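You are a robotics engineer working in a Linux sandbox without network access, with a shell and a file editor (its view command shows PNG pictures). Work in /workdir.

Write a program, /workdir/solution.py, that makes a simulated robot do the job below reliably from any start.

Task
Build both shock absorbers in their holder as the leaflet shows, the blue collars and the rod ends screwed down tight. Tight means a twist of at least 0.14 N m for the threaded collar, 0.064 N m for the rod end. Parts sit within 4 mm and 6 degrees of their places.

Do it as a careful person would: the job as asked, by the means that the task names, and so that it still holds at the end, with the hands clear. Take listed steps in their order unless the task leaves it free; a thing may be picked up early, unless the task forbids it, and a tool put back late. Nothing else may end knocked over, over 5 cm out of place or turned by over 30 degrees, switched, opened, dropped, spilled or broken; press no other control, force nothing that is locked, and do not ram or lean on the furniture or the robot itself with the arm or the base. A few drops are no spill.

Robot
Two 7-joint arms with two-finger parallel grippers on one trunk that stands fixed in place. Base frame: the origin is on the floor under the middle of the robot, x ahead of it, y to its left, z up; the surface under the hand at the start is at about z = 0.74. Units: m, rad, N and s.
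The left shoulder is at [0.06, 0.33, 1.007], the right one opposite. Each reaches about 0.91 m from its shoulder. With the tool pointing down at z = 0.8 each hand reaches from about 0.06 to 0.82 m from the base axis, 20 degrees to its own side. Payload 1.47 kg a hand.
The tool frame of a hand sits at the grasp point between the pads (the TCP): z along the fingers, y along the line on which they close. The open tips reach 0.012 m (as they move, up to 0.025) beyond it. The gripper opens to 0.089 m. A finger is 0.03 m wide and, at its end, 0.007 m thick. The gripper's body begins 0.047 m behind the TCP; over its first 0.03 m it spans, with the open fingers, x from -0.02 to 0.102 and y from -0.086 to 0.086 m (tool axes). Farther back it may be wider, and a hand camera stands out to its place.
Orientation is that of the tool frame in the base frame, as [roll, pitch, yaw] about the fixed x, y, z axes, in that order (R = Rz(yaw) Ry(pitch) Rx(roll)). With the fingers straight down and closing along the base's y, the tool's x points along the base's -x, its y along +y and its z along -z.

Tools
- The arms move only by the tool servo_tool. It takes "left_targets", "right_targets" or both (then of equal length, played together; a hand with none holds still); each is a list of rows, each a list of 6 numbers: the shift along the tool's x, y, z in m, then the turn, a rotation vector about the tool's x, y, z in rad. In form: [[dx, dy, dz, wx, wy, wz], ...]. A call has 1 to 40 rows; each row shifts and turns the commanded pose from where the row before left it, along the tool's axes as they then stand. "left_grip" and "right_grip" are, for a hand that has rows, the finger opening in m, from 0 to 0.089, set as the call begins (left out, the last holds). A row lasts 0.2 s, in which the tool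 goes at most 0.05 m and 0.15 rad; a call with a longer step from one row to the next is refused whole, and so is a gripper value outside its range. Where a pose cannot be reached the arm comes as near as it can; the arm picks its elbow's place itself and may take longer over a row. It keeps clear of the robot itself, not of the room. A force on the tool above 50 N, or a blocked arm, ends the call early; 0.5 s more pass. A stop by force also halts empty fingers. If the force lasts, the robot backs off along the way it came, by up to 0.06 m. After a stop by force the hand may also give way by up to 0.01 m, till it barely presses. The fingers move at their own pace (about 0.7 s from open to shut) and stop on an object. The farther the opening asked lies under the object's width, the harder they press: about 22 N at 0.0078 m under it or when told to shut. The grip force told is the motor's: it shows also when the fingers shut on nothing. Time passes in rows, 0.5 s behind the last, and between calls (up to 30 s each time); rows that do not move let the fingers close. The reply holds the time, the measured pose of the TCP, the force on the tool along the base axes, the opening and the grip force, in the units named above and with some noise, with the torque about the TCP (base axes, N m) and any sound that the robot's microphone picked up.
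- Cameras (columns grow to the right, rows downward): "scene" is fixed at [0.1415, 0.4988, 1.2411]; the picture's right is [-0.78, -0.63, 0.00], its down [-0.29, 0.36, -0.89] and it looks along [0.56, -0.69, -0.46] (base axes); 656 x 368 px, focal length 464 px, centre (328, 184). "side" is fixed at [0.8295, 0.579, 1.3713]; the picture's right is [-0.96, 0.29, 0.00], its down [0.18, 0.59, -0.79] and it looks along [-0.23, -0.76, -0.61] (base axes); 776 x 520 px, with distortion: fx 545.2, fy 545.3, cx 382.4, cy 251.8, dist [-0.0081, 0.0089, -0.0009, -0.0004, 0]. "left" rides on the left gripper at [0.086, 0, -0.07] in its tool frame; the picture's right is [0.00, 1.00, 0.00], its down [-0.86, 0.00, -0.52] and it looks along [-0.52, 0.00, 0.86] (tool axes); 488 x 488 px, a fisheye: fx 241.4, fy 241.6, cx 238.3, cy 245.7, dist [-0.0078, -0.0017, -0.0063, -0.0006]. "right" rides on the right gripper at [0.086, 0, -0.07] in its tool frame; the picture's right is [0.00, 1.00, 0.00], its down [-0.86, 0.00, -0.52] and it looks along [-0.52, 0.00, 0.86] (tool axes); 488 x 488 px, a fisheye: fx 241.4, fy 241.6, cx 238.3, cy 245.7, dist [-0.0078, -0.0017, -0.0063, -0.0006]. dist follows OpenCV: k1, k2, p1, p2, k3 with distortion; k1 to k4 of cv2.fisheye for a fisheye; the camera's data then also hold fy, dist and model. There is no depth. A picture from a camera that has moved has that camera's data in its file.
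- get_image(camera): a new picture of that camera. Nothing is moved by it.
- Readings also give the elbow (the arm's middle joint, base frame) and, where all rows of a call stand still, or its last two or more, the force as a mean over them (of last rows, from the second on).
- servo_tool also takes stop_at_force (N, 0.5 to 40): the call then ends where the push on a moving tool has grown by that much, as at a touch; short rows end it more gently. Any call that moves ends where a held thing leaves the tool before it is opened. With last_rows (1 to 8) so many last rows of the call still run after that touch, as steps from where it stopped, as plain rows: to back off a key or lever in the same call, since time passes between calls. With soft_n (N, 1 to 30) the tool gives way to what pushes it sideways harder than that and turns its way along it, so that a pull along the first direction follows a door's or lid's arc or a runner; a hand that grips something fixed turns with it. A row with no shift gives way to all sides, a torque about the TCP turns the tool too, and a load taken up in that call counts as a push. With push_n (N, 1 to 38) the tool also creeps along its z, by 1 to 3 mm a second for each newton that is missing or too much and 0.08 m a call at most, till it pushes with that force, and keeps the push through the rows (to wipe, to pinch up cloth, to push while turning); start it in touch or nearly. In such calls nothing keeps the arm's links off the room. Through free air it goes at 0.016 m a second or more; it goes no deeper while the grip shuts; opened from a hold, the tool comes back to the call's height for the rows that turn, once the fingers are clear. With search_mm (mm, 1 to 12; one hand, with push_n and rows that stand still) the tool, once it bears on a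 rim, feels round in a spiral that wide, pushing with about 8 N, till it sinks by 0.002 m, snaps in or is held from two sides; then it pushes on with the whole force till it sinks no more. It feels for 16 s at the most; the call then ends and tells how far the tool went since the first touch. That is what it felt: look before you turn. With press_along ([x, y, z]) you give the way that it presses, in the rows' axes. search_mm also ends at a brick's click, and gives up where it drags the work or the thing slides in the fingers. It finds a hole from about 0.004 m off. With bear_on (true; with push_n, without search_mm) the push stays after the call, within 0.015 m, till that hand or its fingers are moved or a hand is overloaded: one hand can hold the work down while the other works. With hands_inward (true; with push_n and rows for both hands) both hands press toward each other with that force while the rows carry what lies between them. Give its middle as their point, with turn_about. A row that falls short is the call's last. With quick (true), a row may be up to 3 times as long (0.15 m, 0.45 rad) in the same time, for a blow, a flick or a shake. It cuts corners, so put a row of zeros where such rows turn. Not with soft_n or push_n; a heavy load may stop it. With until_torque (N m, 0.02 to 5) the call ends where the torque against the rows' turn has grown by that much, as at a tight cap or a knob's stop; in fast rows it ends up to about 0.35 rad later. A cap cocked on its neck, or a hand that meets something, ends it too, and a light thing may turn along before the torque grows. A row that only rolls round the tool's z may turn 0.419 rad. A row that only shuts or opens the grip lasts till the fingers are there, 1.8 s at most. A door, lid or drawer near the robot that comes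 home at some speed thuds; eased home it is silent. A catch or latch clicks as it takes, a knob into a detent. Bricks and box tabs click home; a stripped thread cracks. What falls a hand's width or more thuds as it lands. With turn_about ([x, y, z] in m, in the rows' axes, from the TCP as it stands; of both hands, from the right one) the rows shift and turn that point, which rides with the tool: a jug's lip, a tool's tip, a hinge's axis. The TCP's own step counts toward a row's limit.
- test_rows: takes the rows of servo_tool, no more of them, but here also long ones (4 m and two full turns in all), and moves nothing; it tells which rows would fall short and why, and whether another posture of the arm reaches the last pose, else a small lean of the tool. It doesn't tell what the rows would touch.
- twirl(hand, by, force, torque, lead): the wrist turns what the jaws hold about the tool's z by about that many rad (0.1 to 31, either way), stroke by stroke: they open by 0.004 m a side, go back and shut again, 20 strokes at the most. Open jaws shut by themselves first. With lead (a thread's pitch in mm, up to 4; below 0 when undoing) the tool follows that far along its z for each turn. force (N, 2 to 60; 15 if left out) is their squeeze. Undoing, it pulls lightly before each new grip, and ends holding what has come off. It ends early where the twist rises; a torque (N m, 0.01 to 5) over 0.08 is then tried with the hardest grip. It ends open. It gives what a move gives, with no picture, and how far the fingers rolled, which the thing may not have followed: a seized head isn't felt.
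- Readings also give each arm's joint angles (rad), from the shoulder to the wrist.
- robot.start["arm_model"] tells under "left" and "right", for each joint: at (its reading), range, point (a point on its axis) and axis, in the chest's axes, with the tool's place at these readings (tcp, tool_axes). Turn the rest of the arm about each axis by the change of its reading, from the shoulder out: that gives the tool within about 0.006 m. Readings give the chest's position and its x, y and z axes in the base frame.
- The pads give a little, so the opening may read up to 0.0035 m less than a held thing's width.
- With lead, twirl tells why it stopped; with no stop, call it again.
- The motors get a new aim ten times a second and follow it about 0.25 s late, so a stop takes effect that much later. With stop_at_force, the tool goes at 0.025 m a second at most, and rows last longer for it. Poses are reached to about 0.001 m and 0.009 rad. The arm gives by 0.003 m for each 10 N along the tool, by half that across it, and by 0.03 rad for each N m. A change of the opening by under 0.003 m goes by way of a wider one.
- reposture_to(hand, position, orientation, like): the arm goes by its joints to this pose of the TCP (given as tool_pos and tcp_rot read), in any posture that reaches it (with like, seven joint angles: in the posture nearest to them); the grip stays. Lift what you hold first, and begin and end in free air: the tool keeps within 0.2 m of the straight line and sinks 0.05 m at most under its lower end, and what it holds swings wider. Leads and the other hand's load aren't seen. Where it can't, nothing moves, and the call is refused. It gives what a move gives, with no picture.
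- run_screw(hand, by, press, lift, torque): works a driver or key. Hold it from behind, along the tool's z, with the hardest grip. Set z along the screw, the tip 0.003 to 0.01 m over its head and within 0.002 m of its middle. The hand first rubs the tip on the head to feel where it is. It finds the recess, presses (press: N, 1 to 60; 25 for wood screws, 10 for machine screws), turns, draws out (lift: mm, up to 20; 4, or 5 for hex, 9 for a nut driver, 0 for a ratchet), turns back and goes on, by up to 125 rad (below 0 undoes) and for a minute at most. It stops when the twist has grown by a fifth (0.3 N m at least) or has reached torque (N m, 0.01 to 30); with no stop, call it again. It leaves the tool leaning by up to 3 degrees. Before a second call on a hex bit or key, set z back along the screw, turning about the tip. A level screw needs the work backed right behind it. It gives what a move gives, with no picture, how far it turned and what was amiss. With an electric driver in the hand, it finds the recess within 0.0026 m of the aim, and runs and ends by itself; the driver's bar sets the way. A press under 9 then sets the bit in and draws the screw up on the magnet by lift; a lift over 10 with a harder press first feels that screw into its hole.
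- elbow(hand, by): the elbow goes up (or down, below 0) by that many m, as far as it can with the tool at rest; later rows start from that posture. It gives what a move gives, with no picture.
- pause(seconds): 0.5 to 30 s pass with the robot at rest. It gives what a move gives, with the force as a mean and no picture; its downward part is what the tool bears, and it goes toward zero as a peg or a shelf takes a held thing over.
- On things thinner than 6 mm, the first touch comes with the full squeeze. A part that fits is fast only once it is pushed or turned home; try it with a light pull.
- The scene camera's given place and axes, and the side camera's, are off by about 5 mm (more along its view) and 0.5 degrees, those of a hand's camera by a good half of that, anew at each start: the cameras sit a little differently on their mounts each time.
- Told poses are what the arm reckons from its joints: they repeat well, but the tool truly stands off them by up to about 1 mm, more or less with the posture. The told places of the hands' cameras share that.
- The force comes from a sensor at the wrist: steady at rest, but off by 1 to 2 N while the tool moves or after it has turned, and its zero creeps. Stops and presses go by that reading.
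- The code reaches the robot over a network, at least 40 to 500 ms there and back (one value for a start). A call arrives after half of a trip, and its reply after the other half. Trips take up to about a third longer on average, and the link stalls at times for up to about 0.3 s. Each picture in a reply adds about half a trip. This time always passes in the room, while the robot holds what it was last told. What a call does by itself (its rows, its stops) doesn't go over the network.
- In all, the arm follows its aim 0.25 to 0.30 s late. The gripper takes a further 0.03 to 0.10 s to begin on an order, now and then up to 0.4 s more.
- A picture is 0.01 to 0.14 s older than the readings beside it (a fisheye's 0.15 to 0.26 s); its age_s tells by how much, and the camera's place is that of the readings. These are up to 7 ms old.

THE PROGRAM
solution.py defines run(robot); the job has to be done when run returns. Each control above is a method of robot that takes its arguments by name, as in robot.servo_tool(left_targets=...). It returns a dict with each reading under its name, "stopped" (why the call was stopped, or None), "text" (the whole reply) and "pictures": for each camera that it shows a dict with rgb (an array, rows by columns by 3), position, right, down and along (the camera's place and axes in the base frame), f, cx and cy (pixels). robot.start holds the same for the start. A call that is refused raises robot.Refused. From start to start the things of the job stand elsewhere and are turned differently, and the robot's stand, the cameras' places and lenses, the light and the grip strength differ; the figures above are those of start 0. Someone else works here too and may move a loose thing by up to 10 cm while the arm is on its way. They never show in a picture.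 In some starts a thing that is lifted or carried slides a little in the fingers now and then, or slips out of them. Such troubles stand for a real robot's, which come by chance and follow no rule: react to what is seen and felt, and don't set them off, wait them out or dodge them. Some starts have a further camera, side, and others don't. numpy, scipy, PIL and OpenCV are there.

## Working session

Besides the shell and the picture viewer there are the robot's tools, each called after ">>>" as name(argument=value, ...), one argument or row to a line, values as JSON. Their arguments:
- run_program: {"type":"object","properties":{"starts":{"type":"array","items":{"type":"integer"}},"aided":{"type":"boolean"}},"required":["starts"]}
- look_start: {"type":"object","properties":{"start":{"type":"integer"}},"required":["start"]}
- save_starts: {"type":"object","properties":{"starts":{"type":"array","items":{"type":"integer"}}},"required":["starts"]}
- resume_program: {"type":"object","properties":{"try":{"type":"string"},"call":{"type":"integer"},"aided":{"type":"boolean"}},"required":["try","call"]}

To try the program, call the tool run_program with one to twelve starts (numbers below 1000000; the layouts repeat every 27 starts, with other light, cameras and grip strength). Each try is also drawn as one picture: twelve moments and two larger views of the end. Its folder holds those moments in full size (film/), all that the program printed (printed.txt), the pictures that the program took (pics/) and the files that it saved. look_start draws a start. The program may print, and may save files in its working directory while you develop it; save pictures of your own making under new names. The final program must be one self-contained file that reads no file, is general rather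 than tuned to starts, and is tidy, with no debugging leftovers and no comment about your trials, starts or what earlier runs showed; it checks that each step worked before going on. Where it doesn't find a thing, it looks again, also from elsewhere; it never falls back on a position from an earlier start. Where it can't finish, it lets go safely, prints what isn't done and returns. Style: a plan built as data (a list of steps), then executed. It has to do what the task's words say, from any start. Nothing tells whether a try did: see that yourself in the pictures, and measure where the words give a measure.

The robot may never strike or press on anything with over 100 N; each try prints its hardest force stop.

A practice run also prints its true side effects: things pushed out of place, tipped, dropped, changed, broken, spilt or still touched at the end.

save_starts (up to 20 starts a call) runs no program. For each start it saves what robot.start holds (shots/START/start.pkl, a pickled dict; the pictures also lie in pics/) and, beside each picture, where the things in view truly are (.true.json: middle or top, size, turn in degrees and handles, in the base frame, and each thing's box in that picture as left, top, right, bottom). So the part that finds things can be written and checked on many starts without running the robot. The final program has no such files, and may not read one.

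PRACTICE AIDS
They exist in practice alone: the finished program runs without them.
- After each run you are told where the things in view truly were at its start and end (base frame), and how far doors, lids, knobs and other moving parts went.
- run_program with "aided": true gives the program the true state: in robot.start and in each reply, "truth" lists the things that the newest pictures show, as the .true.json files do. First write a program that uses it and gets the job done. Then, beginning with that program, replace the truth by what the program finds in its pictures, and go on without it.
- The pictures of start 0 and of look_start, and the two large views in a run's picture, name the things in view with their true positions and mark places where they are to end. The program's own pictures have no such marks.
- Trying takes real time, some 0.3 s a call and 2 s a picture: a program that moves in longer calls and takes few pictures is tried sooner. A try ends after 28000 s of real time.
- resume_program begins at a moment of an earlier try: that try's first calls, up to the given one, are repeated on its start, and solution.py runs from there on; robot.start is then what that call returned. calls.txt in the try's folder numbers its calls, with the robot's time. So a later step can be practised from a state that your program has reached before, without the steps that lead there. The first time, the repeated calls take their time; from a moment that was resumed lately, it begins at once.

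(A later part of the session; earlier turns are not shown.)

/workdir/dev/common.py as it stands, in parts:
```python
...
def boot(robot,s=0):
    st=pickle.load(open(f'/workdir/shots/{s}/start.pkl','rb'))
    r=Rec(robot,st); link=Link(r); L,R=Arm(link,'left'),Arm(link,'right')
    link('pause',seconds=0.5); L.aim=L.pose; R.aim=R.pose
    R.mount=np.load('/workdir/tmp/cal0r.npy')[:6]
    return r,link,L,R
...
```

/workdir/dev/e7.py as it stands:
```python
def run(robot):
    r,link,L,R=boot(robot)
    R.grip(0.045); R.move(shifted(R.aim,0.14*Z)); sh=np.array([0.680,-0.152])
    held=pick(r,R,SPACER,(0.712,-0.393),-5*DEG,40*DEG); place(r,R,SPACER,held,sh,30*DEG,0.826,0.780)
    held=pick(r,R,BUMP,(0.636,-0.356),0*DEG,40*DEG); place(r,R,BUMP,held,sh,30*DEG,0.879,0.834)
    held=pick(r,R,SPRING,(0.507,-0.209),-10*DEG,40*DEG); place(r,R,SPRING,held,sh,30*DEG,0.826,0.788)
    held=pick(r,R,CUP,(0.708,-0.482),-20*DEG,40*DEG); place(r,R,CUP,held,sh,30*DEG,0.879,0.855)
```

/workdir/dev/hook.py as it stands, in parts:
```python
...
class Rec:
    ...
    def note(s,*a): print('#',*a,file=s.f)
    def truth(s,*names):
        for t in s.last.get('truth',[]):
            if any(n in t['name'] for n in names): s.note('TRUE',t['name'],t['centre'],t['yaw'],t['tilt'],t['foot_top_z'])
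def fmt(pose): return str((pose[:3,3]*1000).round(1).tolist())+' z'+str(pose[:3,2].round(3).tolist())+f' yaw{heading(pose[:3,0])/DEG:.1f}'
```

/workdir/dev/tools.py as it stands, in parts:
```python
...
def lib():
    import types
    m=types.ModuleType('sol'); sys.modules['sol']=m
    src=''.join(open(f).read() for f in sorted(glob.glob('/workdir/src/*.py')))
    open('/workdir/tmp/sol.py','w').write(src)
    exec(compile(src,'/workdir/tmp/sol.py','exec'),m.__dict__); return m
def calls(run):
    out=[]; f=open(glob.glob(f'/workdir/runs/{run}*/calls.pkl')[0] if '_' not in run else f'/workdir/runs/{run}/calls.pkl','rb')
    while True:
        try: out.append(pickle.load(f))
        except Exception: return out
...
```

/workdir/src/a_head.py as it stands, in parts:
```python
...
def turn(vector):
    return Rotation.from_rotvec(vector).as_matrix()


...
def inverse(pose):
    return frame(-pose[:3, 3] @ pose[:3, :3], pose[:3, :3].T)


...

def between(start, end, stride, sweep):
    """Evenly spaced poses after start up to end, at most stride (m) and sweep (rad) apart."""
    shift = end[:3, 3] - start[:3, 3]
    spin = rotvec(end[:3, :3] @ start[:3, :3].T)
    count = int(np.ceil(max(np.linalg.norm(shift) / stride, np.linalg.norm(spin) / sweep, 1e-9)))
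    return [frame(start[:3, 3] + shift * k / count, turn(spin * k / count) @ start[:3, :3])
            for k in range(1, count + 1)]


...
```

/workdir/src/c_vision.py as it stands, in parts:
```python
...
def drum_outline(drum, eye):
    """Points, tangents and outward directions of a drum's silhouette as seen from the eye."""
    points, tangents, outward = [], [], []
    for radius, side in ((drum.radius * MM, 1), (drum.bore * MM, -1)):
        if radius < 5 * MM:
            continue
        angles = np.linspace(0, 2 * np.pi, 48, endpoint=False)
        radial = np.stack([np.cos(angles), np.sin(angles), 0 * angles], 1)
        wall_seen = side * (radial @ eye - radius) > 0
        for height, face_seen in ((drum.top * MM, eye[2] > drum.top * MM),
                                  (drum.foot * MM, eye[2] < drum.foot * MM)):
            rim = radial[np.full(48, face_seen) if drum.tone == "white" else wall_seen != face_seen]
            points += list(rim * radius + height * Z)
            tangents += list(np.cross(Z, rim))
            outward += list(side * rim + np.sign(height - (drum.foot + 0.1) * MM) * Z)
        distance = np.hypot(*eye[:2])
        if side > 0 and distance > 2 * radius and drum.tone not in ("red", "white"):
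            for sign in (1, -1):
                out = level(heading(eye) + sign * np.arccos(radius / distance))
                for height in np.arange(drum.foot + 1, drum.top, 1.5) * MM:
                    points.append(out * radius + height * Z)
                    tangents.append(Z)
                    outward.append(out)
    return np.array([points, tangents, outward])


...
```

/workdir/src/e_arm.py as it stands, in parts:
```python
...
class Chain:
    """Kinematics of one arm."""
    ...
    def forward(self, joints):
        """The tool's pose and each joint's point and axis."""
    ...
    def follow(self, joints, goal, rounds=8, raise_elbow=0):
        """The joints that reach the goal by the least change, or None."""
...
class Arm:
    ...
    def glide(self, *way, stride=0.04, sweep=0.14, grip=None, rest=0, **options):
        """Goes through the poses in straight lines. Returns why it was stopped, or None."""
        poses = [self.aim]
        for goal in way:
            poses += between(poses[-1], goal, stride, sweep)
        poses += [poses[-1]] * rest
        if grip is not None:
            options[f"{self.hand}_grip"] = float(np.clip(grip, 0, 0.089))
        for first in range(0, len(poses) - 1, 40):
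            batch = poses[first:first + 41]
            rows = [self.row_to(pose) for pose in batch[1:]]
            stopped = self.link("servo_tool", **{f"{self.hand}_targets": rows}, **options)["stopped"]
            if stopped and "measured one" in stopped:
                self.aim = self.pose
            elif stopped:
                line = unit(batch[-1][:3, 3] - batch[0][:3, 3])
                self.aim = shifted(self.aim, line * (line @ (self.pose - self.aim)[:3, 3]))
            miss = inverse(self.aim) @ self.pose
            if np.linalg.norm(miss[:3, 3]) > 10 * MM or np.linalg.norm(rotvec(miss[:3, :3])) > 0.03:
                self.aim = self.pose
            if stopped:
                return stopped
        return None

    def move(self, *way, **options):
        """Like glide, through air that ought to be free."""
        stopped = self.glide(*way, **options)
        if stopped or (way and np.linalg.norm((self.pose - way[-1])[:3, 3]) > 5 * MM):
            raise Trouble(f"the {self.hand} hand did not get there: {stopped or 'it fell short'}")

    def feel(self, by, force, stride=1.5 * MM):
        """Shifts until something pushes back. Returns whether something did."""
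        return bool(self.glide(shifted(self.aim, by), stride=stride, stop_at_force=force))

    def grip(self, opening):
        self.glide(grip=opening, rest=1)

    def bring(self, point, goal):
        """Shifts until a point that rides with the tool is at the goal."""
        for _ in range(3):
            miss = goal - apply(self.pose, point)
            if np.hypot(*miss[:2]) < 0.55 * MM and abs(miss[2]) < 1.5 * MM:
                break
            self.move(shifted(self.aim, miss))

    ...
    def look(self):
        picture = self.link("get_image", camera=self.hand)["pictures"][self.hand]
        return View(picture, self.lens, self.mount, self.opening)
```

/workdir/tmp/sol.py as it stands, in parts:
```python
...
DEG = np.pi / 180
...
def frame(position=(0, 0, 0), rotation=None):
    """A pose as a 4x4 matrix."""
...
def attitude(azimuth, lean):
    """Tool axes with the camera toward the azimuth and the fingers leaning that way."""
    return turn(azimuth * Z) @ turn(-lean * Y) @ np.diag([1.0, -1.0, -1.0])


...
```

View /workdir/tmp/a.png

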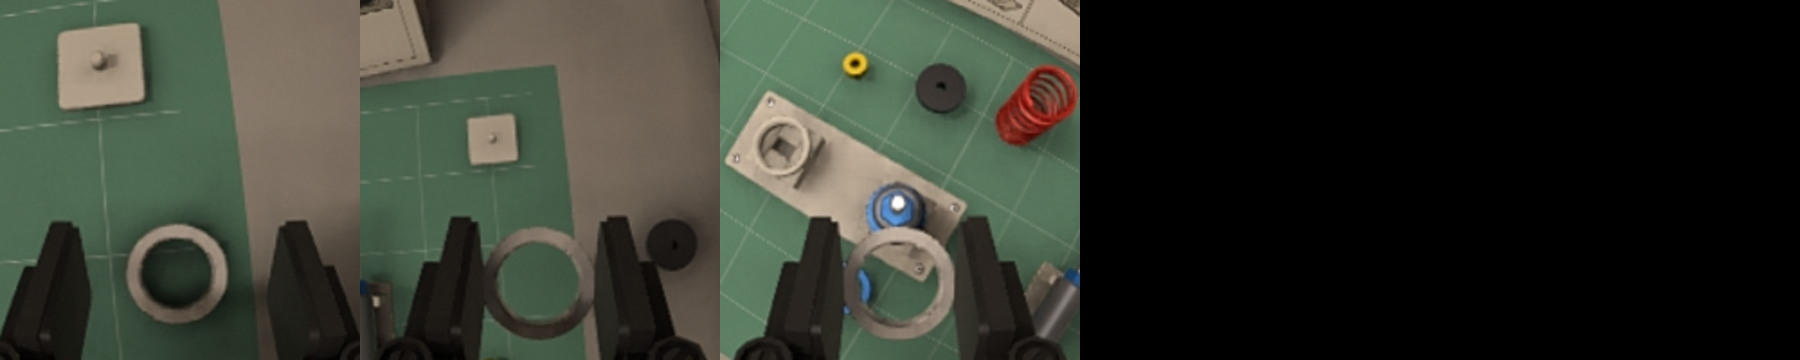

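```bash
cd /workdir && sed -i 's/        if radius < 5 \* MM:/        if side < 0 and radius < 5 * MM:/' src/c_vision.py && ./mk dev/e7.py
```

```text
(no output)
```

>>> resume_program(
  try="019_start0",
  call=137,
  aided=true,
)

```text
start 0: the program ran to its end; ended at 390 s after 80 calls; force stops 0; side effects: none; picture: runs/021_start0/film.png
truly, at the start (base frame, m): shock body middle [0.711, 0.054, 0.762], turned -110.0 degrees; preload spacer middle [0.613, 0.204, 0.744], turned 114.0 degrees; bump stop middle [0.754, -0.077, 0.746], turned -107.0 degrees; coil spring middle [0.776, -0.194, 0.777], turned 152.0 degrees; spring cup middle [0.768, -0.136, 0.746], turned -163.0 degrees; shock body middle [0.683, -0.274, 0.762], turned -94.0 degrees; preload spacer middle [0.712, -0.393, 0.744], turned 88.0 degrees; bump stop middle [0.636, -0.356, 0.746], turned 178.0 degrees; coil spring middle [0.507, -0.209, 0.777], turned 133.0 degrees; spring cup middle [0.708, -0.482, 0.746], turned 76.0 degrees; threaded collar middle [0.552, -0.054, 0.744], turned -106.0 degrees; rod end middle [0.717, 0.226, 0.756], turned -29.0 degrees; threaded collar middle [0.622, -0.147, 0.744], turned 53.0 degrees; rod end middle [0.532, -0.267, 0.756], turned 53.0 degrees; shock rest middle [0.669, -0.273, 0.752], turned -94.0 degrees; shock rest middle [0.698, 0.059, 0.752], turned -110.0 degrees
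truly, at the end (base frame, m): shock body middle [0.68, -0.152, 0.812], turned 86.0 degrees; preload spacer middle [0.613, 0.204, 0.744], turned 114.0 degrees; bump stop middle [0.754, -0.077, 0.746], turned -107.0 degrees; coil spring middle [0.776, -0.194, 0.777], turned 152.0 degrees; spring cup middle [0.768, -0.136, 0.746], turned -163.0 degrees; shock body middle [0.683, -0.274, 0.762], turned -94.0 degrees; preload spacer middle [0.68, -0.152, 0.784], turned 121.0 degrees; bump stop middle [0.68, -0.152, 0.839], turned -153.0 degrees; coil spring middle [0.68, -0.152, 0.826], turned 175.0 degrees; spring cup middle [0.68, -0.152, 0.865], turned 124.0 degrees; threaded collar middle [0.68, -0.152, 0.776], turned -94.0 degrees; rod end middle [0.717, 0.226, 0.756], turned -29.0 degrees; threaded collar middle [0.622, -0.147, 0.744], turned 53.0 degrees; rod end middle [0.532, -0.267, 0.756], turned 53.0 degrees; shock rest middle [0.698, 0.059, 0.752], turned -110.0 degrees; shock rest middle [0.669, -0.273, 0.752], turned -94.0 degrees
```

```bash
cd /workdir && ./show - 6 90 | grep -v "0.613, 0.204\|0.683, -0.274\|0.754, -0.077\|0.776, -0.194\|0.768, -0.136\|get_image" | tail -n +12 | cut -c1-150
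```

```text
11 t281.9 servo r n=7 p[651.3,-169.1,922.0] az29.9 l40.0 F[-0.3,0.0,-0.1] T[-0.02,-0.02,-0.01] w33.1/22.0
# TRUE preload spacer [0.658, -0.165, 0.896] 122.0 0 [0.892, 0.901]
# tip [680.8, -152.6, 745.0] z[0.0, 0.0, 1.0] yaw0.0 0.9166666666666666
# in hand [658.6, -164.3, 892.9] z[-0.005, 0.004, 1.0] yaw35.1 [658.9, -164.4, 892.9] z[-0.005, 0.004, 1.0] yaw35.1 0.5555555555555556
13 t283.6 servo r n=1 p[674.7,-155.9,921.6] az30.1 l39.8 F[-0.1,0.2,-0.1] T[-0.02,-0.02,-0.02] w33.1/22.3
14 t287.8 servo r n=16 stop_at_force=3 p[674.6,-156.7,861.2] az30.1 l39.8 F[0.1,0.0,-0.1] T[0.01,0.01,0.01] w32.8/22.1
15 t288.9 servo r n=1 p[675.4,-156.4,860.3] az30.1 l39.8 F[-0.1,0.1,0.1] T[-0.02,-0.01,-0.01] w32.8/21.4
16 t289.9 servo r n=1 p[674.9,-155.5,861.6] az30.0 l39.8 F[0.3,-0.1,-0.1] T[0.02,0.04,0.02] w32.8/21.7
# TRUE preload spacer [0.68, -0.152, 0.836] 121.0 4 [0.831, 0.841]
# [680.8, -152.1, 831.8] z[-0.001, 0.001, 1.0] yaw35.3
18 t294.0 servo r n=13 stop_at_force=3 p[674.5,-155.5,848.7] az30.1 l39.8 F[0.0,0.1,0.3] T[-0.03,0.02,-0.01] w32.8/22.1
# [680.4, -152.0, 818.9] z[-0.001, 0.001, 1.0] yaw35.4
19 t297.9 servo r n=15 stop_at_force=3 p[674.9,-155.2,810.7] az30.1 l39.8 F[-0.4,0.0,0.7] T[0.0,-0.02,0.0] w32.8/22.0 STOP row 15: the force on the to
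# [680.8, -151.7, 780.9] z[-0.001, 0.001, 1.0] yaw35.4
# TRUE preload spacer [0.68, -0.152, 0.785] 121.0 4 [0.78, 0.79]
21 t299.8 servo r n=1 grip=0.045 p[674.9,-155.2,810.7] az30.1 l39.8 F[-0.1,0.2,-0.2] T[0.0,-0.02,-0.01] w45.4/0.1
22 t301.6 servo r n=4 p[673.9,-155.3,950.4] az30.1 l39.8 F[0.0,0.3,-0.3] T[0.0,-0.01,-0.03] w45.4/0.1
# TRUE shock body [0.68, -0.152, 0.812] 85.0 0 [0.745, 0.879]
# TRUE preload spacer [0.68, -0.152, 0.784] 121.0 0 [0.78, 0.788]
24 t305.4 servo r n=11 grip=0.035 p[628.8,-356.0,793.2] az-0.4 l39.9 F[0.4,0.2,-0.2] T[-0.03,0.02,-0.02] w35.3/0.1
# seen [635.9, -356.0, 740.0] z[0.0, 0.0, 1.0] yaw0.0 0.890625
26 t307.1 servo r n=1 p[628.4,-356.1,776.9] az-0.4 l39.9 F[0.0,0.1,-0.3] T[-0.01,-0.03,-0.02] w35.3/0.1
27 t308.8 servo r n=4 stop_at_force=4 p[627.8,-356.1,770.4] az-0.4 l39.9 F[0.1,0.1,-0.1] T[0.0,0.0,-0.01] w35.3/0.1
28 t310.3 servo r n=1 grip=0.0 p[627.8,-356.1,770.4] az-0.4 l39.8 F[0.0,0.1,0.1] T[0.0,0.01,-0.01] w15.5/21.8
29 t312.0 servo r n=4 p[627.5,-355.8,920.1] az-0.4 l39.7 F[-0.3,-0.4,-0.5] T[0.04,-0.07,0.05] w15.5/21.5
# TRUE bump stop [0.635, -0.356, 0.896] 178.0 0 [0.89, 0.902]
# in hand [637.2, -355.4, 890.9] z[-0.001, 0.003, 1.0] yaw-0.1 [636.6, -356.0, 890.9] z[-0.005, 0.003, 1.0] yaw-0.1 0.5714285714285714
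31 t314.6 servo r n=6 p[651.0,-169.3,922.2] az30.3 l39.6 F[0.0,-0.4,0.1] T[0.04,0.03,0.02] w15.5/22.0
# TRUE bump stop [0.658, -0.165, 0.898] -152.0 0 [0.892, 0.904]
# tip [680.8, -152.6, 745.0] z[0.0, 0.0, 1.0] yaw0.0 1.0
# in hand [658.7, -164.7, 892.5] z[-0.003, 0.003, 1.0] yaw30.5 [658.5, -164.4, 892.5] z[-0.003, 0.003, 1.0] yaw30.5 0.6785714285714286
33 t316.3 servo r n=1 p[674.5,-157.3,922.4] az30.2 l39.6 F[-0.1,-0.5,-0.1] T[0.06,-0.01,0.03] w15.5/22.1
34 t317.4 servo r n=1 p[674.0,-157.2,914.0] az30.3 l39.6 F[0.0,-0.1,-0.1] T[0.03,0.01,0.01] w15.5/22.2
35 t318.5 servo r n=1 p[674.1,-155.8,914.3] az30.3 l39.6 F[-0.1,0.0,-0.1] T[0.0,-0.02,-0.01] w15.5/22.1
# TRUE bump stop [0.681, -0.152, 0.89] -152.0 0 [0.884, 0.896]
# [680.6, -152.2, 883.9] z[-0.002, -0.0, 1.0] yaw30.7
37 t322.6 servo r n=13 stop_at_force=3 p[674.0,-155.8,903.0] az30.3 l39.6 F[-0.2,0.1,0.0] T[0.0,0.0,0.0] w15.5/22.2
# [680.5, -152.2, 872.6] z[-0.002, -0.0, 1.0] yaw30.7
38 t326.6 servo r n=15 stop_at_force=3 p[674.6,-155.5,863.5] az30.3 l39.6 F[-0.1,0.0,0.4] T[-0.01,0.03,0.01] w15.5/22.3 STOP row 15: the force on the 
# [681.1, -151.9, 833.1] z[-0.002, -0.0, 1.0] yaw30.7
# TRUE bump stop [0.681, -0.152, 0.839] -151.0 0 [0.833, 0.845]
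40 t328.4 servo r n=1 grip=0.027 p[674.3,-155.6,863.5] az30.3 l39.6 F[-0.1,0.1,-0.2] T[0.0,-0.03,-0.01] w26.6/0.1
41 t329.9 servo r n=3 p[674.2,-156.2,949.9] az30.3 l39.6 F[-0.2,-0.3,-0.3] T[0.04,-0.05,0.02] w26.6/0.0
# TRUE shock body [0.68, -0.152, 0.812] 86.0 0 [0.745, 0.879]
# TRUE bump stop [0.68, -0.152, 0.839] -153.0 0 [0.833, 0.845]
43 t333.7 servo r n=10 grip=0.0505 p[498.0,-206.6,855.6] az-10.5 l40.0 F[0.0,0.1,-0.2] T[-0.04,-0.02,-0.02] w50.8/0.1
# seen [507.4, -208.6, 740.0] z[0.0, 0.0, 1.0] yaw0.0 0.8229166666666666
45 t335.6 servo r n=2 p[497.9,-205.7,822.6] az-10.5 l40.0 F[0.1,0.0,-0.2] T[0.0,0.01,0.0] w50.8/0.1
46 t337.3 servo r n=4 stop_at_force=4 p[497.4,-206.1,816.5] az-10.6 l40.0 F[0.2,0.0,-0.1] T[0.0,0.01,0.0] w50.8/0.0
47 t338.8 servo r n=1 grip=0.0 p[497.4,-206.1,816.6] az-10.6 l40.0 F[0.2,0.1,0.3] T[-0.02,0.01,-0.01] w31.7/22.0
48 t340.5 servo r n=4 p[497.9,-206.2,966.4] az-10.7 l40.0 F[-0.1,0.1,-0.7] T[-0.02,-0.02,-0.01] w31.7/21.7
# TRUE coil spring [0.508, -0.208, 0.928] 134.0 0 [0.89, 0.965]
# in hand [509.5, -208.5, 890.9] z[-0.001, 0.003, 1.0] yaw-0.1 [509.4, -208.2, 890.9] z[-0.011, 0.005, 1.0] yaw-0.1 0.7105263157894737
50 t343.6 servo r n=7 p[649.0,-169.2,968.4] az30.3 l39.6 F[-0.5,-0.3,-0.2] T[0.01,-0.02,0.01] w31.7/21.5
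# TRUE coil spring [0.657, -0.164, 0.929] 175.0 0 [0.892, 0.967]
# tip [680.4, -152.0, 745.0] z[0.0, 0.0, 1.0] yaw0.0 1.0
# in hand [658.5, -163.9, 892.8] z[-0.005, 0.002, 1.0] yaw40.8 [658.5, -164.1, 892.8] z[-0.006, 0.002, 1.0] yaw40.8 0.6710526315789473
52 t345.2 servo r n=1 p[672.4,-156.1,968.9] az30.4 l39.2 F[0.1,-0.1,-0.3] T[0.0,0.02,0.02] w31.7/21.9
53 t349.3 servo r n=16 stop_at_force=3 p[671.8,-156.7,907.7] az30.4 l39.2 F[0.3,-0.1,-0.2] T[0.0,0.03,0.02] w31.7/21.6
54 t350.4 servo r n=1 p[672.6,-156.0,907.2] az30.4 l39.1 F[0.2,0.2,-0.2] T[-0.03,0.03,-0.01] w31.7/22.3
# TRUE coil spring [0.681, -0.151, 0.868] 175.0 1 [0.83, 0.905]
# [680.6, -152.1, 830.4] z[0.003, 0.004, 1.0] yaw41.0
56 t354.4 servo r n=13 stop_at_force=3 p[672.6,-155.8,896.1] az30.3 l39.2 F[0.1,0.1,-0.3] T[0.0,0.03,0.01] w31.7/21.6
# [680.8, -151.9, 819.4] z[0.001, 0.004, 1.0] yaw40.9
57 t358.0 servo r n=13 stop_at_force=3 p[672.8,-156.0,865.2] az30.3 l39.2 F[-0.1,-0.3,0.6] T[0.04,-0.05,0.0] w31.7/22.1 STOP row 13: the force on the 
# [681.0, -152.2, 788.5] z[0.0, 0.005, 1.0] yaw40.9
# TRUE coil spring [0.681, -0.151, 0.826] 175.0 1 [0.788, 0.864]
59 t359.9 servo r n=1 grip=0.0425 p[672.7,-155.9,865.2] az30.3 l39.2 F[-0.3,0.0,0.1] T[0.0,-0.03,-0.03] w42.8/0.0
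60 t361.3 servo r n=3 p[672.1,-155.7,950.0] az30.3 l39.1 F[-0.4,0.1,-0.1] T[0.0,-0.06,-0.02] w42.8/0.1
# TRUE shock body [0.68, -0.152, 0.812] 86.0 0 [0.745, 0.879]
# TRUE coil spring [0.68, -0.152, 0.826] 175.0 0 [0.788, 0.863]
62 t365.9 servo r n=14 grip=0.053 p[699.5,-480.8,794.1] az-20.5 l40.0 F[0.1,-0.1,-0.3] T[-0.01,-0.01,-0.01] w52.9/0.0
# seen [707.9, -482.0, 740.0] z[0.0, 0.0, 1.0] yaw0.0 0.5
64 t367.6 servo r n=1 p[699.2,-480.3,780.0] az-20.4 l40.0 F[0.0,0.0,-0.4] T[-0.01,-0.04,-0.02] w52.9/0.0
65 t369.3 servo r n=4 stop_at_force=4 p[699.3,-480.8,773.3] az-20.4 l40.0 F[0.0,0.0,0.2] T[0.0,0.01,0.0] w52.9/0.0
66 t370.8 servo r n=1 grip=0.0 p[699.3,-480.8,773.2] az-20.4 l40.0 F[0.0,0.0,0.0] T[-0.01,0.0,0.01] w33.1/21.8
67 t372.5 servo r n=4 p[698.6,-480.9,922.9] az-20.5 l39.9 F[0.1,0.2,-0.3] T[-0.03,0.0,-0.01] w33.1/21.7
# TRUE spring cup [0.707, -0.484, 0.896] 75.0 0 [0.89, 0.903]
# in hand [709.1, -482.3, 890.7] z[0.001, 0.003, 1.0] yaw-0.2 [708.0, -483.7, 890.7] z[-0.001, 0.004, 1.0] yaw-0.2 0.5454545454545454
69 t375.7 servo r n=9 p[649.8,-170.0,924.9] az30.0 l39.9 F[0.1,-0.6,0.0] T[0.05,0.03,0.03] w33.1/21.9
# TRUE spring cup [0.657, -0.165, 0.898] 125.0 0 [0.892, 0.905]
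# tip [680.6, -152.5, 745.0] z[0.0, 0.0, 1.0] yaw0.0 1.0
# in hand [657.7, -164.5, 892.9] z[-0.002, 0.005, 1.0] yaw50.3 [657.5, -165.3, 892.9] z[-0.003, 0.005, 1.0] yaw50.3 0.5
71 t377.5 servo r n=1 p[673.6,-156.0,924.6] az30.1 l39.8 F[0.0,-0.2,0.0] T[0.01,0.01,0.01] w33.1/21.6
72 t378.6 servo r n=1 p[673.5,-156.2,917.2] az30.1 l39.9 F[0.2,-0.2,-0.2] T[0.02,0.01,0.03] w33.1/22.2
73 t379.7 servo r n=1 p[674.5,-155.9,917.1] az30.1 l39.9 F[0.1,-0.1,0.0] T[0.01,0.02,0.01] w33.1/22.0
# TRUE spring cup [0.682, -0.151, 0.891] 125.0 0 [0.884, 0.897]
# [681.0, -152.6, 883.9] z[-0.003, 0.001, 1.0] yaw50.5
75 t383.7 servo r n=13 stop_at_force=3 p[674.1,-156.0,905.5] az30.0 l39.8 F[-0.3,0.0,0.1] T[-0.02,0.0,0.01] w33.1/21.4
# [680.6, -152.7, 872.3] z[-0.002, 0.003, 1.0] yaw50.4
76 t386.1 servo r n=8 stop_at_force=3 p[674.2,-156.1,891.7] az30.1 l39.9 F[-0.1,0.0,0.7] T[0.02,-0.02,-0.03] w33.1/21.5 STOP row 8: the force on the t
# [680.7, -152.8, 858.5] z[-0.002, 0.002, 1.0] yaw50.5
# TRUE spring cup [0.682, -0.152, 0.865] 125.0 1 [0.858, 0.872]
78 t387.9 servo r n=1 grip=0.045 p[674.2,-156.1,891.6] az30.1 l39.9 F[0.0,0.0,-0.1] T[0.02,-0.01,-0.03] w44.3/0.0
79 t389.4 servo r n=2 p[673.6,-156.0,950.1] az30.1 l39.9 F[0.0,0.1,-0.1] T[0.01,0.0,-0.02] w44.3/0.0
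# TRUE shock body [0.68, -0.152, 0.812] 86.0 0 [0.745, 0.879]
# TRUE spring cup [0.68, -0.152, 0.865] 124.0 0 [0.858, 0.871]
```

View /workdir/tmp/a.png

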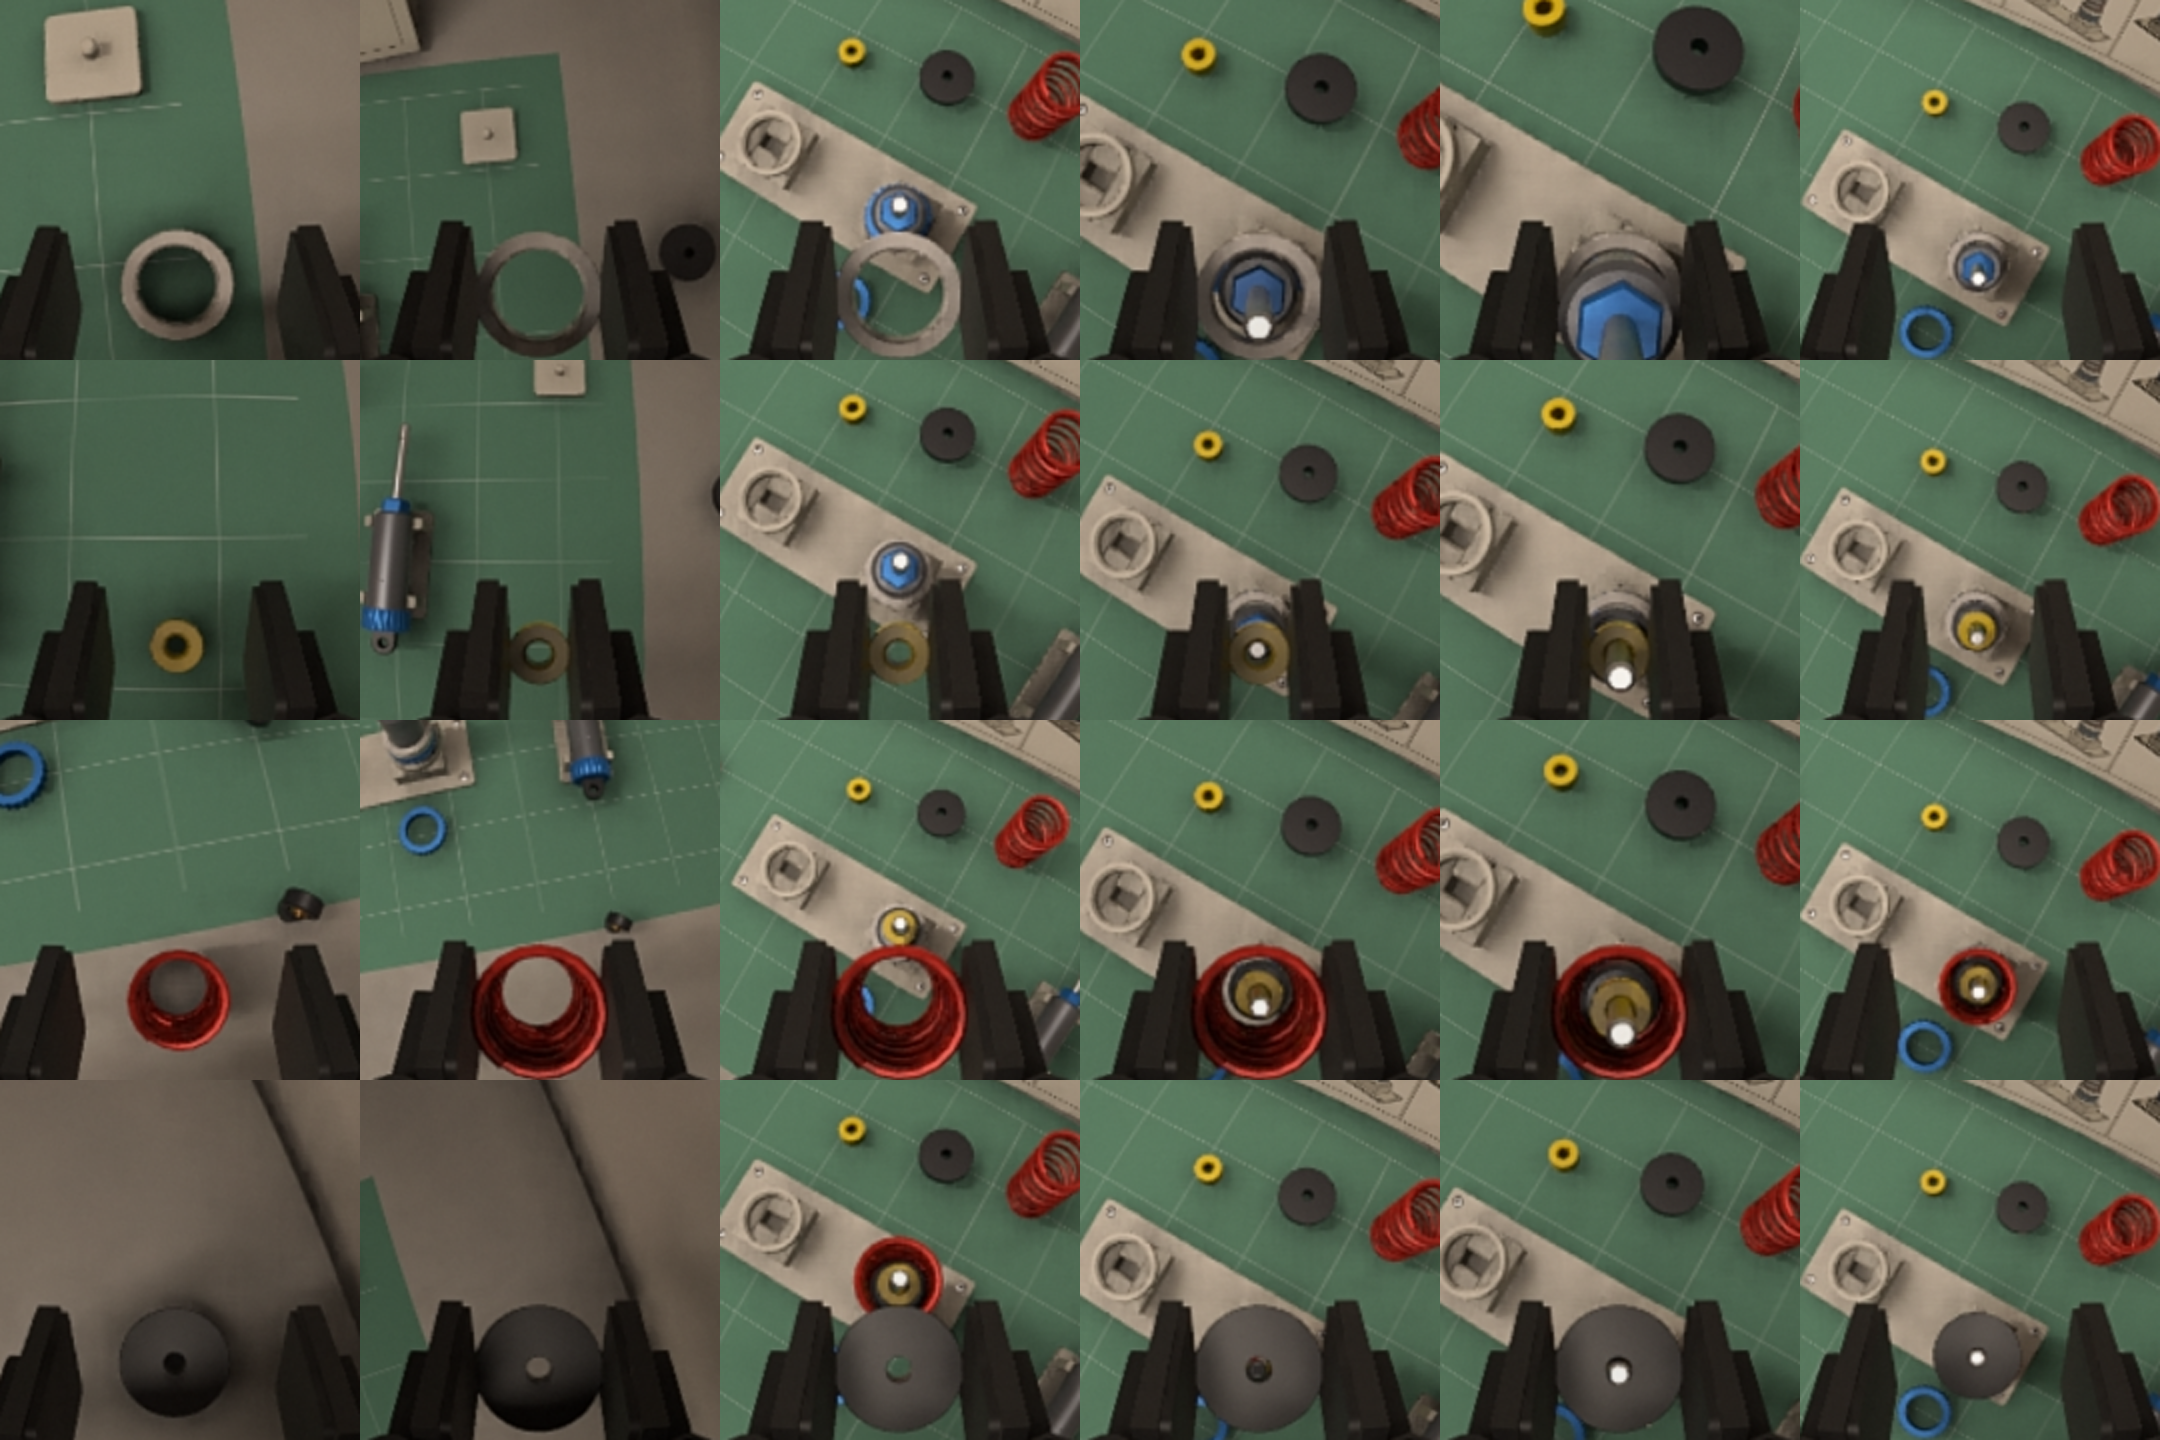

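```bash
cd /workdir
cat > dev/e7.py <<'EOF'
def run(robot):
    r,link,L,R=boot(robot); sh=np.array([0.6806,-0.1524]); xy=(0.532,-0.267)
    R.move(frame([0.515,-0.267,0.95],attitude(0,35*DEG)),frame([0.515,-0.267,0.82],attitude(0,35*DEG)),grip=0.05); R.look(); r.truth('rod end')
    for az in (53,-37):
        R.move(frame([*xy,0.81],attitude(az*DEG,0)),grip=0.03); R.look()
    r.truth('rod end')
EOF
./mk dev/e7.py; tail -1 runs/021_start0/calls.txt
```

```text
217 389.7 s get_image
```

>>> resume_program(
  try="021_start0",
  call=217,
  aided=true,
)

```text
start 0: the program crashed; ended at 398 s after 4 calls; force stops 0; side effects: none; picture: runs/022_start0/film.png
truly, at the start (base frame, m): shock body middle [0.711, 0.054, 0.762], turned -110.0 degrees; preload spacer middle [0.613, 0.204, 0.744], turned 114.0 degrees; bump stop middle [0.754, -0.077, 0.746], turned -107.0 degrees; coil spring middle [0.776, -0.194, 0.777], turned 152.0 degrees; spring cup middle [0.768, -0.136, 0.746], turned -163.0 degrees; shock body middle [0.683, -0.274, 0.762], turned -94.0 degrees; preload spacer middle [0.712, -0.393, 0.744], turned 88.0 degrees; bump stop middle [0.636, -0.356, 0.746], turned 178.0 degrees; coil spring middle [0.507, -0.209, 0.777], turned 133.0 degrees; spring cup middle [0.708, -0.482, 0.746], turned 76.0 degrees; threaded collar middle [0.552, -0.054, 0.744], turned -106.0 degrees; rod end middle [0.717, 0.226, 0.756], turned -29.0 degrees; threaded collar middle [0.622, -0.147, 0.744], turned 53.0 degrees; rod end middle [0.532, -0.267, 0.756], turned 53.0 degrees; shock rest middle [0.669, -0.273, 0.752], turned -94.0 degrees; shock rest middle [0.698, 0.059, 0.752], turned -110.0 degrees
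truly, at the end (base frame, m): shock body middle [0.68, -0.152, 0.812], turned 86.0 degrees; preload spacer middle [0.613, 0.204, 0.744], turned 114.0 degrees; bump stop middle [0.754, -0.077, 0.746], turned -107.0 degrees; coil spring middle [0.776, -0.194, 0.777], turned 152.0 degrees; spring cup middle [0.768, -0.136, 0.746], turned -163.0 degrees; shock body middle [0.683, -0.274, 0.762], turned -94.0 degrees; preload spacer middle [0.68, -0.152, 0.784], turned 123.0 degrees; bump stop middle [0.68, -0.153, 0.839], turned -153.0 degrees; coil spring middle [0.68, -0.151, 0.826], turned 176.0 degrees; spring cup middle [0.68, -0.152, 0.865], turned 123.0 degrees; threaded collar middle [0.68, -0.152, 0.776], turned -94.0 degrees; rod end middle [0.717, 0.226, 0.756], turned -29.0 degrees; threaded collar middle [0.622, -0.147, 0.744], turned 53.0 degrees; rod end middle [0.532, -0.267, 0.756], turned 53.0 degrees; shock rest middle [0.669, -0.273, 0.752], turned -94.0 degrees; shock rest middle [0.698, 0.059, 0.752], turned -110.0 degrees
Traceback (most recent call last):
  File "solution.py", line 609, in run
    R.move(frame([*xy,0.81],attitude(az*DEG,0)),grip=0.03); R.look()
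    ~~~~~~^^^^^^^^^^^^^^^^^^^^^^^^^^^^^^^^^^^^^^^^^^^^^^^^
  File "solution.py", line 491, in move
    raise Trouble(f"the {self.hand} hand did not get there: {stopped or 'it fell short'}")
<run_path>.Trouble: the right hand did not get there: stopped in row 8 (right hand): the arm was blocked; the commanded pose is now the measured one
```

```bash
cd /workdir && ./show - 6 70 | grep -v "0.717, 0.226\|get_image" | cut -c1-150
```

```text
1 t391.4 pause r seconds=0.5 p[674.1,-156.2,949.3] az30.1 l39.8 F[-0.1,0.0,-0.2] T[0.02,-0.02,-0.01] w44.3/0.0
2 t394.3 servo r n=9 grip=0.05 p[516.2,-266.6,820.5] az0.4 l35.1 F[-0.7,0.2,-0.5] T[0.0,-0.1,-0.03] w49.7/0.1
# TRUE rod end [0.532, -0.267, 0.756] 53.0 0 [0.74, 0.773]
4 t397.4 servo r n=8 grip=0.03 p[529.9,-267.0,812.5] az43.7 l6.7 F[0.0,0.0,0.1] T[0.01,-0.01,-0.02] w29.5/0.0 STOP row 8: the arm was blocked; the com
```

View /workdir/tmp/a.png

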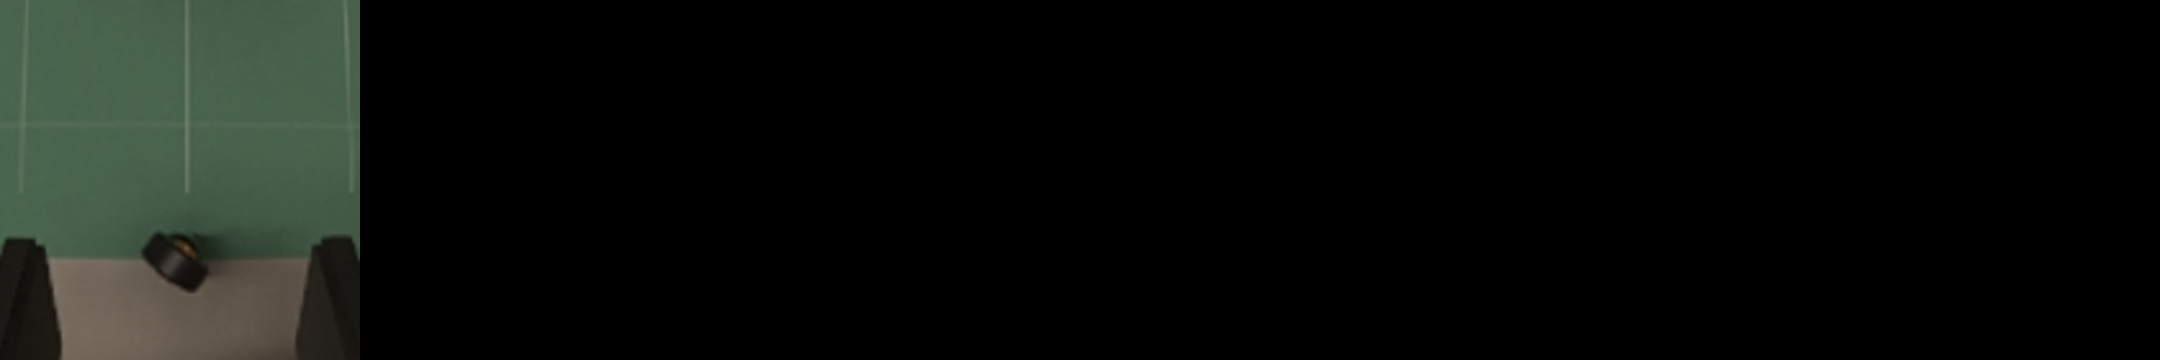

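```bash
cd /workdir && cat > tmp/t.py <<'EOF'
from tools import *
S=lib()
C=calls('022')
ch=S.Chain(C[0][2],'right')
for n,k,r in C:
    if 'clock' in r:
        q=np.array(r['right_joint angles']); print(n,q,r['right_elbow'],r.get('stopped')); print(ch.forward(q)[1].round(3).tolist())
print(ch.low,ch.high)
EOF
./py tmp/t.py; ls runs/022_start0/film
```

```text
start [-1.054 -0.363  0.852  2.025  0.276  1.368  2.848] [0.0589, -0.2481, 1.293] None
[[0.06, -0.33, 1.007], [0.06, -0.33, 1.007], [0.009, -0.239, 1.281], [0.059, -0.248, 1.293], [0.401, -0.329, 1.298], [0.401, -0.329, 1.298], [0.474, -0.351, 1.201]]
pause [ 0.344  0.262 -0.049  2.028  0.749  0.225 -0.909] [0.1801, -0.29, 1.2761] None
[[0.06, -0.33, 1.007], [0.06, -0.33, 1.007], [0.132, -0.304, 1.29], [0.18, -0.29, 1.276], [0.476, -0.201, 1.109], [0.476, -0.201, 1.109], [0.591, -0.204, 1.065]]
servo_tool [-0.613  0.175  0.616  2.429 -2.114  0.087  2.049] [0.1531, -0.3591, 1.288] None
[[0.06, -0.33, 1.007], [0.06, -0.33, 1.007], [0.102, -0.359, 1.296], [0.154, -0.359, 1.288], [0.404, -0.335, 1.043], [0.404, -0.335, 1.043], [0.43, -0.267, 0.943]]
servo_tool [-0.984  0.452  1.101  2.29  -0.651  0.62  -0.183] [0.1821, -0.4289, 1.26] stopped in row 8 (right hand): the arm was blocked; the commanded pose is now the measured one
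[[0.06, -0.33, 1.007], [0.06, -0.33, 1.007], [0.131, -0.436, 1.271], [0.182, -0.428, 1.26], [0.44, -0.32, 1.049], [0.44, -0.32, 1.049], [0.513, -0.274, 0.961]]
[-3.05433 -2.02458 -3.05433 -0.05236 -3.05433 -1.65806 -3.05433] [3.05433 2.05949 3.05433 3.15905 3.05433 3.10669 3.05433]
00_264s.png
01_279s.png
02_279s.png
03_294s.png
04_310s.png
05_327s.png
06_327s.png
07_345s.png
08_366s.png
09_386s.png
10_386s.png
11_398s.png
```

View /workdir/runs/022_start0/film.png

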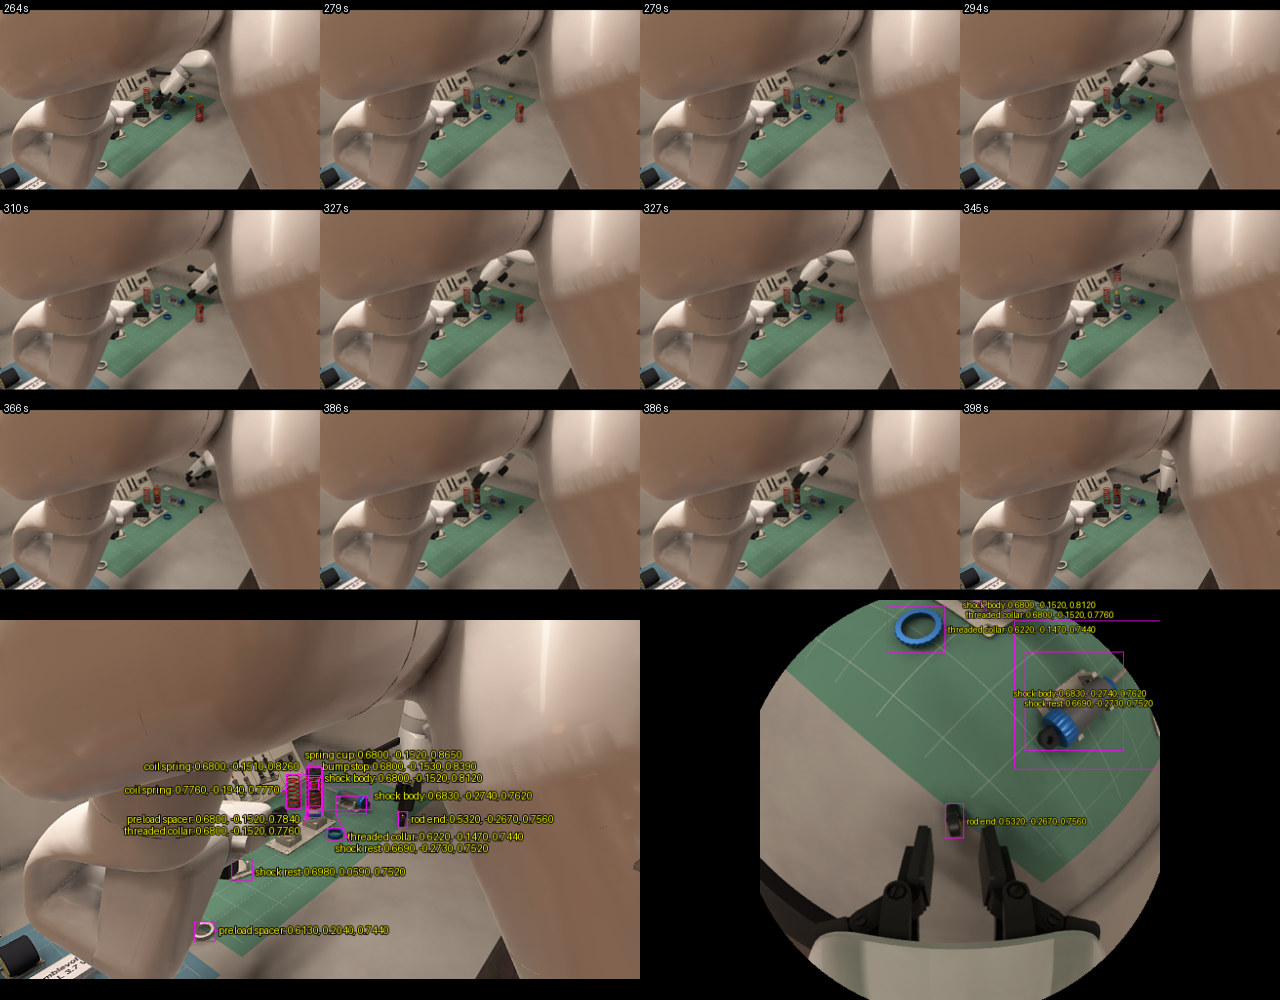

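```bash
cd /workdir
python3 - <<'EOF'
s=open('/workdir/src/e_arm.py').read()
s=s.replace("""        poses = [self.aim]
        for goal in way:
            poses += between(poses[-1], goal, stride, sweep)
""","""        poses, joints = [self.aim], self.joints
        for goal in way:
            for pose in between(poses[-1], goal, stride, sweep):
                after = self.chain.follow(joints, pose)
                after = joints if after is None else after
                share = 0.15 / max(np.abs(after - joints).max(), 0.15)
                poses += between(poses[-1], pose, stride, sweep, int(np.ceil(1/share)))
                joints = after
""")
open('/workdir/src/e_arm.py','w').write(s)
s=open('/workdir/src/a_head.py').read()
s=s.replace("def between(start, end, stride, sweep):","def between(start, end, stride, sweep, least=1):").replace("/ sweep, 1e-9)","/ sweep, least) - 1e-6")
open('/workdir/src/a_head.py','w').write(s)
EOF
cat > dev/e7.py <<'EOF'
def run(robot):
    r,link,L,R=boot(robot); sh=np.array([0.6803,-0.1522]); xy=(0.532,-0.267); A=attitude(53*DEG,0)
    R.move(frame([*xy,0.95],A),frame([*xy,0.81],A),grip=0.03); R.look(); r.truth('rod end')
    R.feel(-0.04*Z,3,0.004); R.look(); R.grip(0); R.look(); held=inverse(R.pose)@frame([*xy,0.74],turn(53*DEG*Z)); held[1,3]=0
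    R.move(frame([*xy,0.94],A),frame([*sh,0.925],A)@frame([-0.02,0,0])); R.look(); r.truth('rod end')
    R.move(frame([*sh,0.915],A)); R.bring(held[:3,3],np.r_[sh,0.885]); R.look(); r.truth('rod end')
    R.feel(-0.015*Z,3,0.001); r.note(fmt(R.pose@held)); R.feel(-0.01*Z,5,0.001); r.note(fmt(R.pose@held)); R.look(); r.truth('rod end')
    for i in range(6):
        rp=link('twirl',hand='right',by=6.28,lead=1.0,torque=0.1); r.note(rp['text'].split('\n')[-1]); R.look(); r.truth('rod end','cup')
        if rp['stopped']: break
EOF
./mk dev/e7.py
```

```text
(no output)
```

>>> resume_program(
  try="021_start0",
  call=217,
  aided=true,
)

```text
start 0: the program ran to its end; ended at 584 s after 26 calls; force stops 0; side effects: none; picture: runs/023_start0/film.png
truly, at the start (base frame, m): shock body middle [0.711, 0.054, 0.762], turned -110.0 degrees; preload spacer middle [0.613, 0.204, 0.744], turned 114.0 degrees; bump stop middle [0.754, -0.077, 0.746], turned -107.0 degrees; coil spring middle [0.776, -0.194, 0.777], turned 152.0 degrees; spring cup middle [0.768, -0.136, 0.746], turned -163.0 degrees; shock body middle [0.683, -0.274, 0.762], turned -94.0 degrees; preload spacer middle [0.712, -0.393, 0.744], turned 88.0 degrees; bump stop middle [0.636, -0.356, 0.746], turned 178.0 degrees; coil spring middle [0.507, -0.209, 0.777], turned 133.0 degrees; spring cup middle [0.708, -0.482, 0.746], turned 76.0 degrees; threaded collar middle [0.552, -0.054, 0.744], turned -106.0 degrees; rod end middle [0.717, 0.226, 0.756], turned -29.0 degrees; threaded collar middle [0.622, -0.147, 0.744], turned 53.0 degrees; rod end middle [0.532, -0.267, 0.756], turned 53.0 degrees; shock rest middle [0.669, -0.273, 0.752], turned -94.0 degrees; shock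 rest middle [0.698, 0.059, 0.752], turned -110.0 degrees
truly, at the end (base frame, m): shock body middle [0.68, -0.152, 0.812], turned 88.0 degrees; preload spacer middle [0.613, 0.204, 0.744], turned 114.0 degrees; bump stop middle [0.754, -0.077, 0.746], turned -107.0 degrees; coil spring middle [0.776, -0.194, 0.777], turned 152.0 degrees; spring cup middle [0.768, -0.136, 0.746], turned -163.0 degrees; shock body middle [0.683, -0.274, 0.762], turned -94.0 degrees; preload spacer middle [0.68, -0.151, 0.784], turned 125.0 degrees; bump stop middle [0.68, -0.151, 0.839], turned -151.0 degrees; coil spring middle [0.68, -0.151, 0.826], turned 178.0 degrees; spring cup middle [0.68, -0.152, 0.865], turned 125.0 degrees; threaded collar middle [0.68, -0.152, 0.776], turned -92.0 degrees; rod end middle [0.717, 0.226, 0.756], turned -29.0 degrees; threaded collar middle [0.622, -0.147, 0.744], turned 53.0 degrees; rod end middle [0.68, -0.152, 0.888], turned 56.0 degrees; shock rest middle [0.669, -0.273, 0.752], turned -94.0 degrees; shock rest middle [0.698, 0.059, 0.752], turned -110.0 degrees
```

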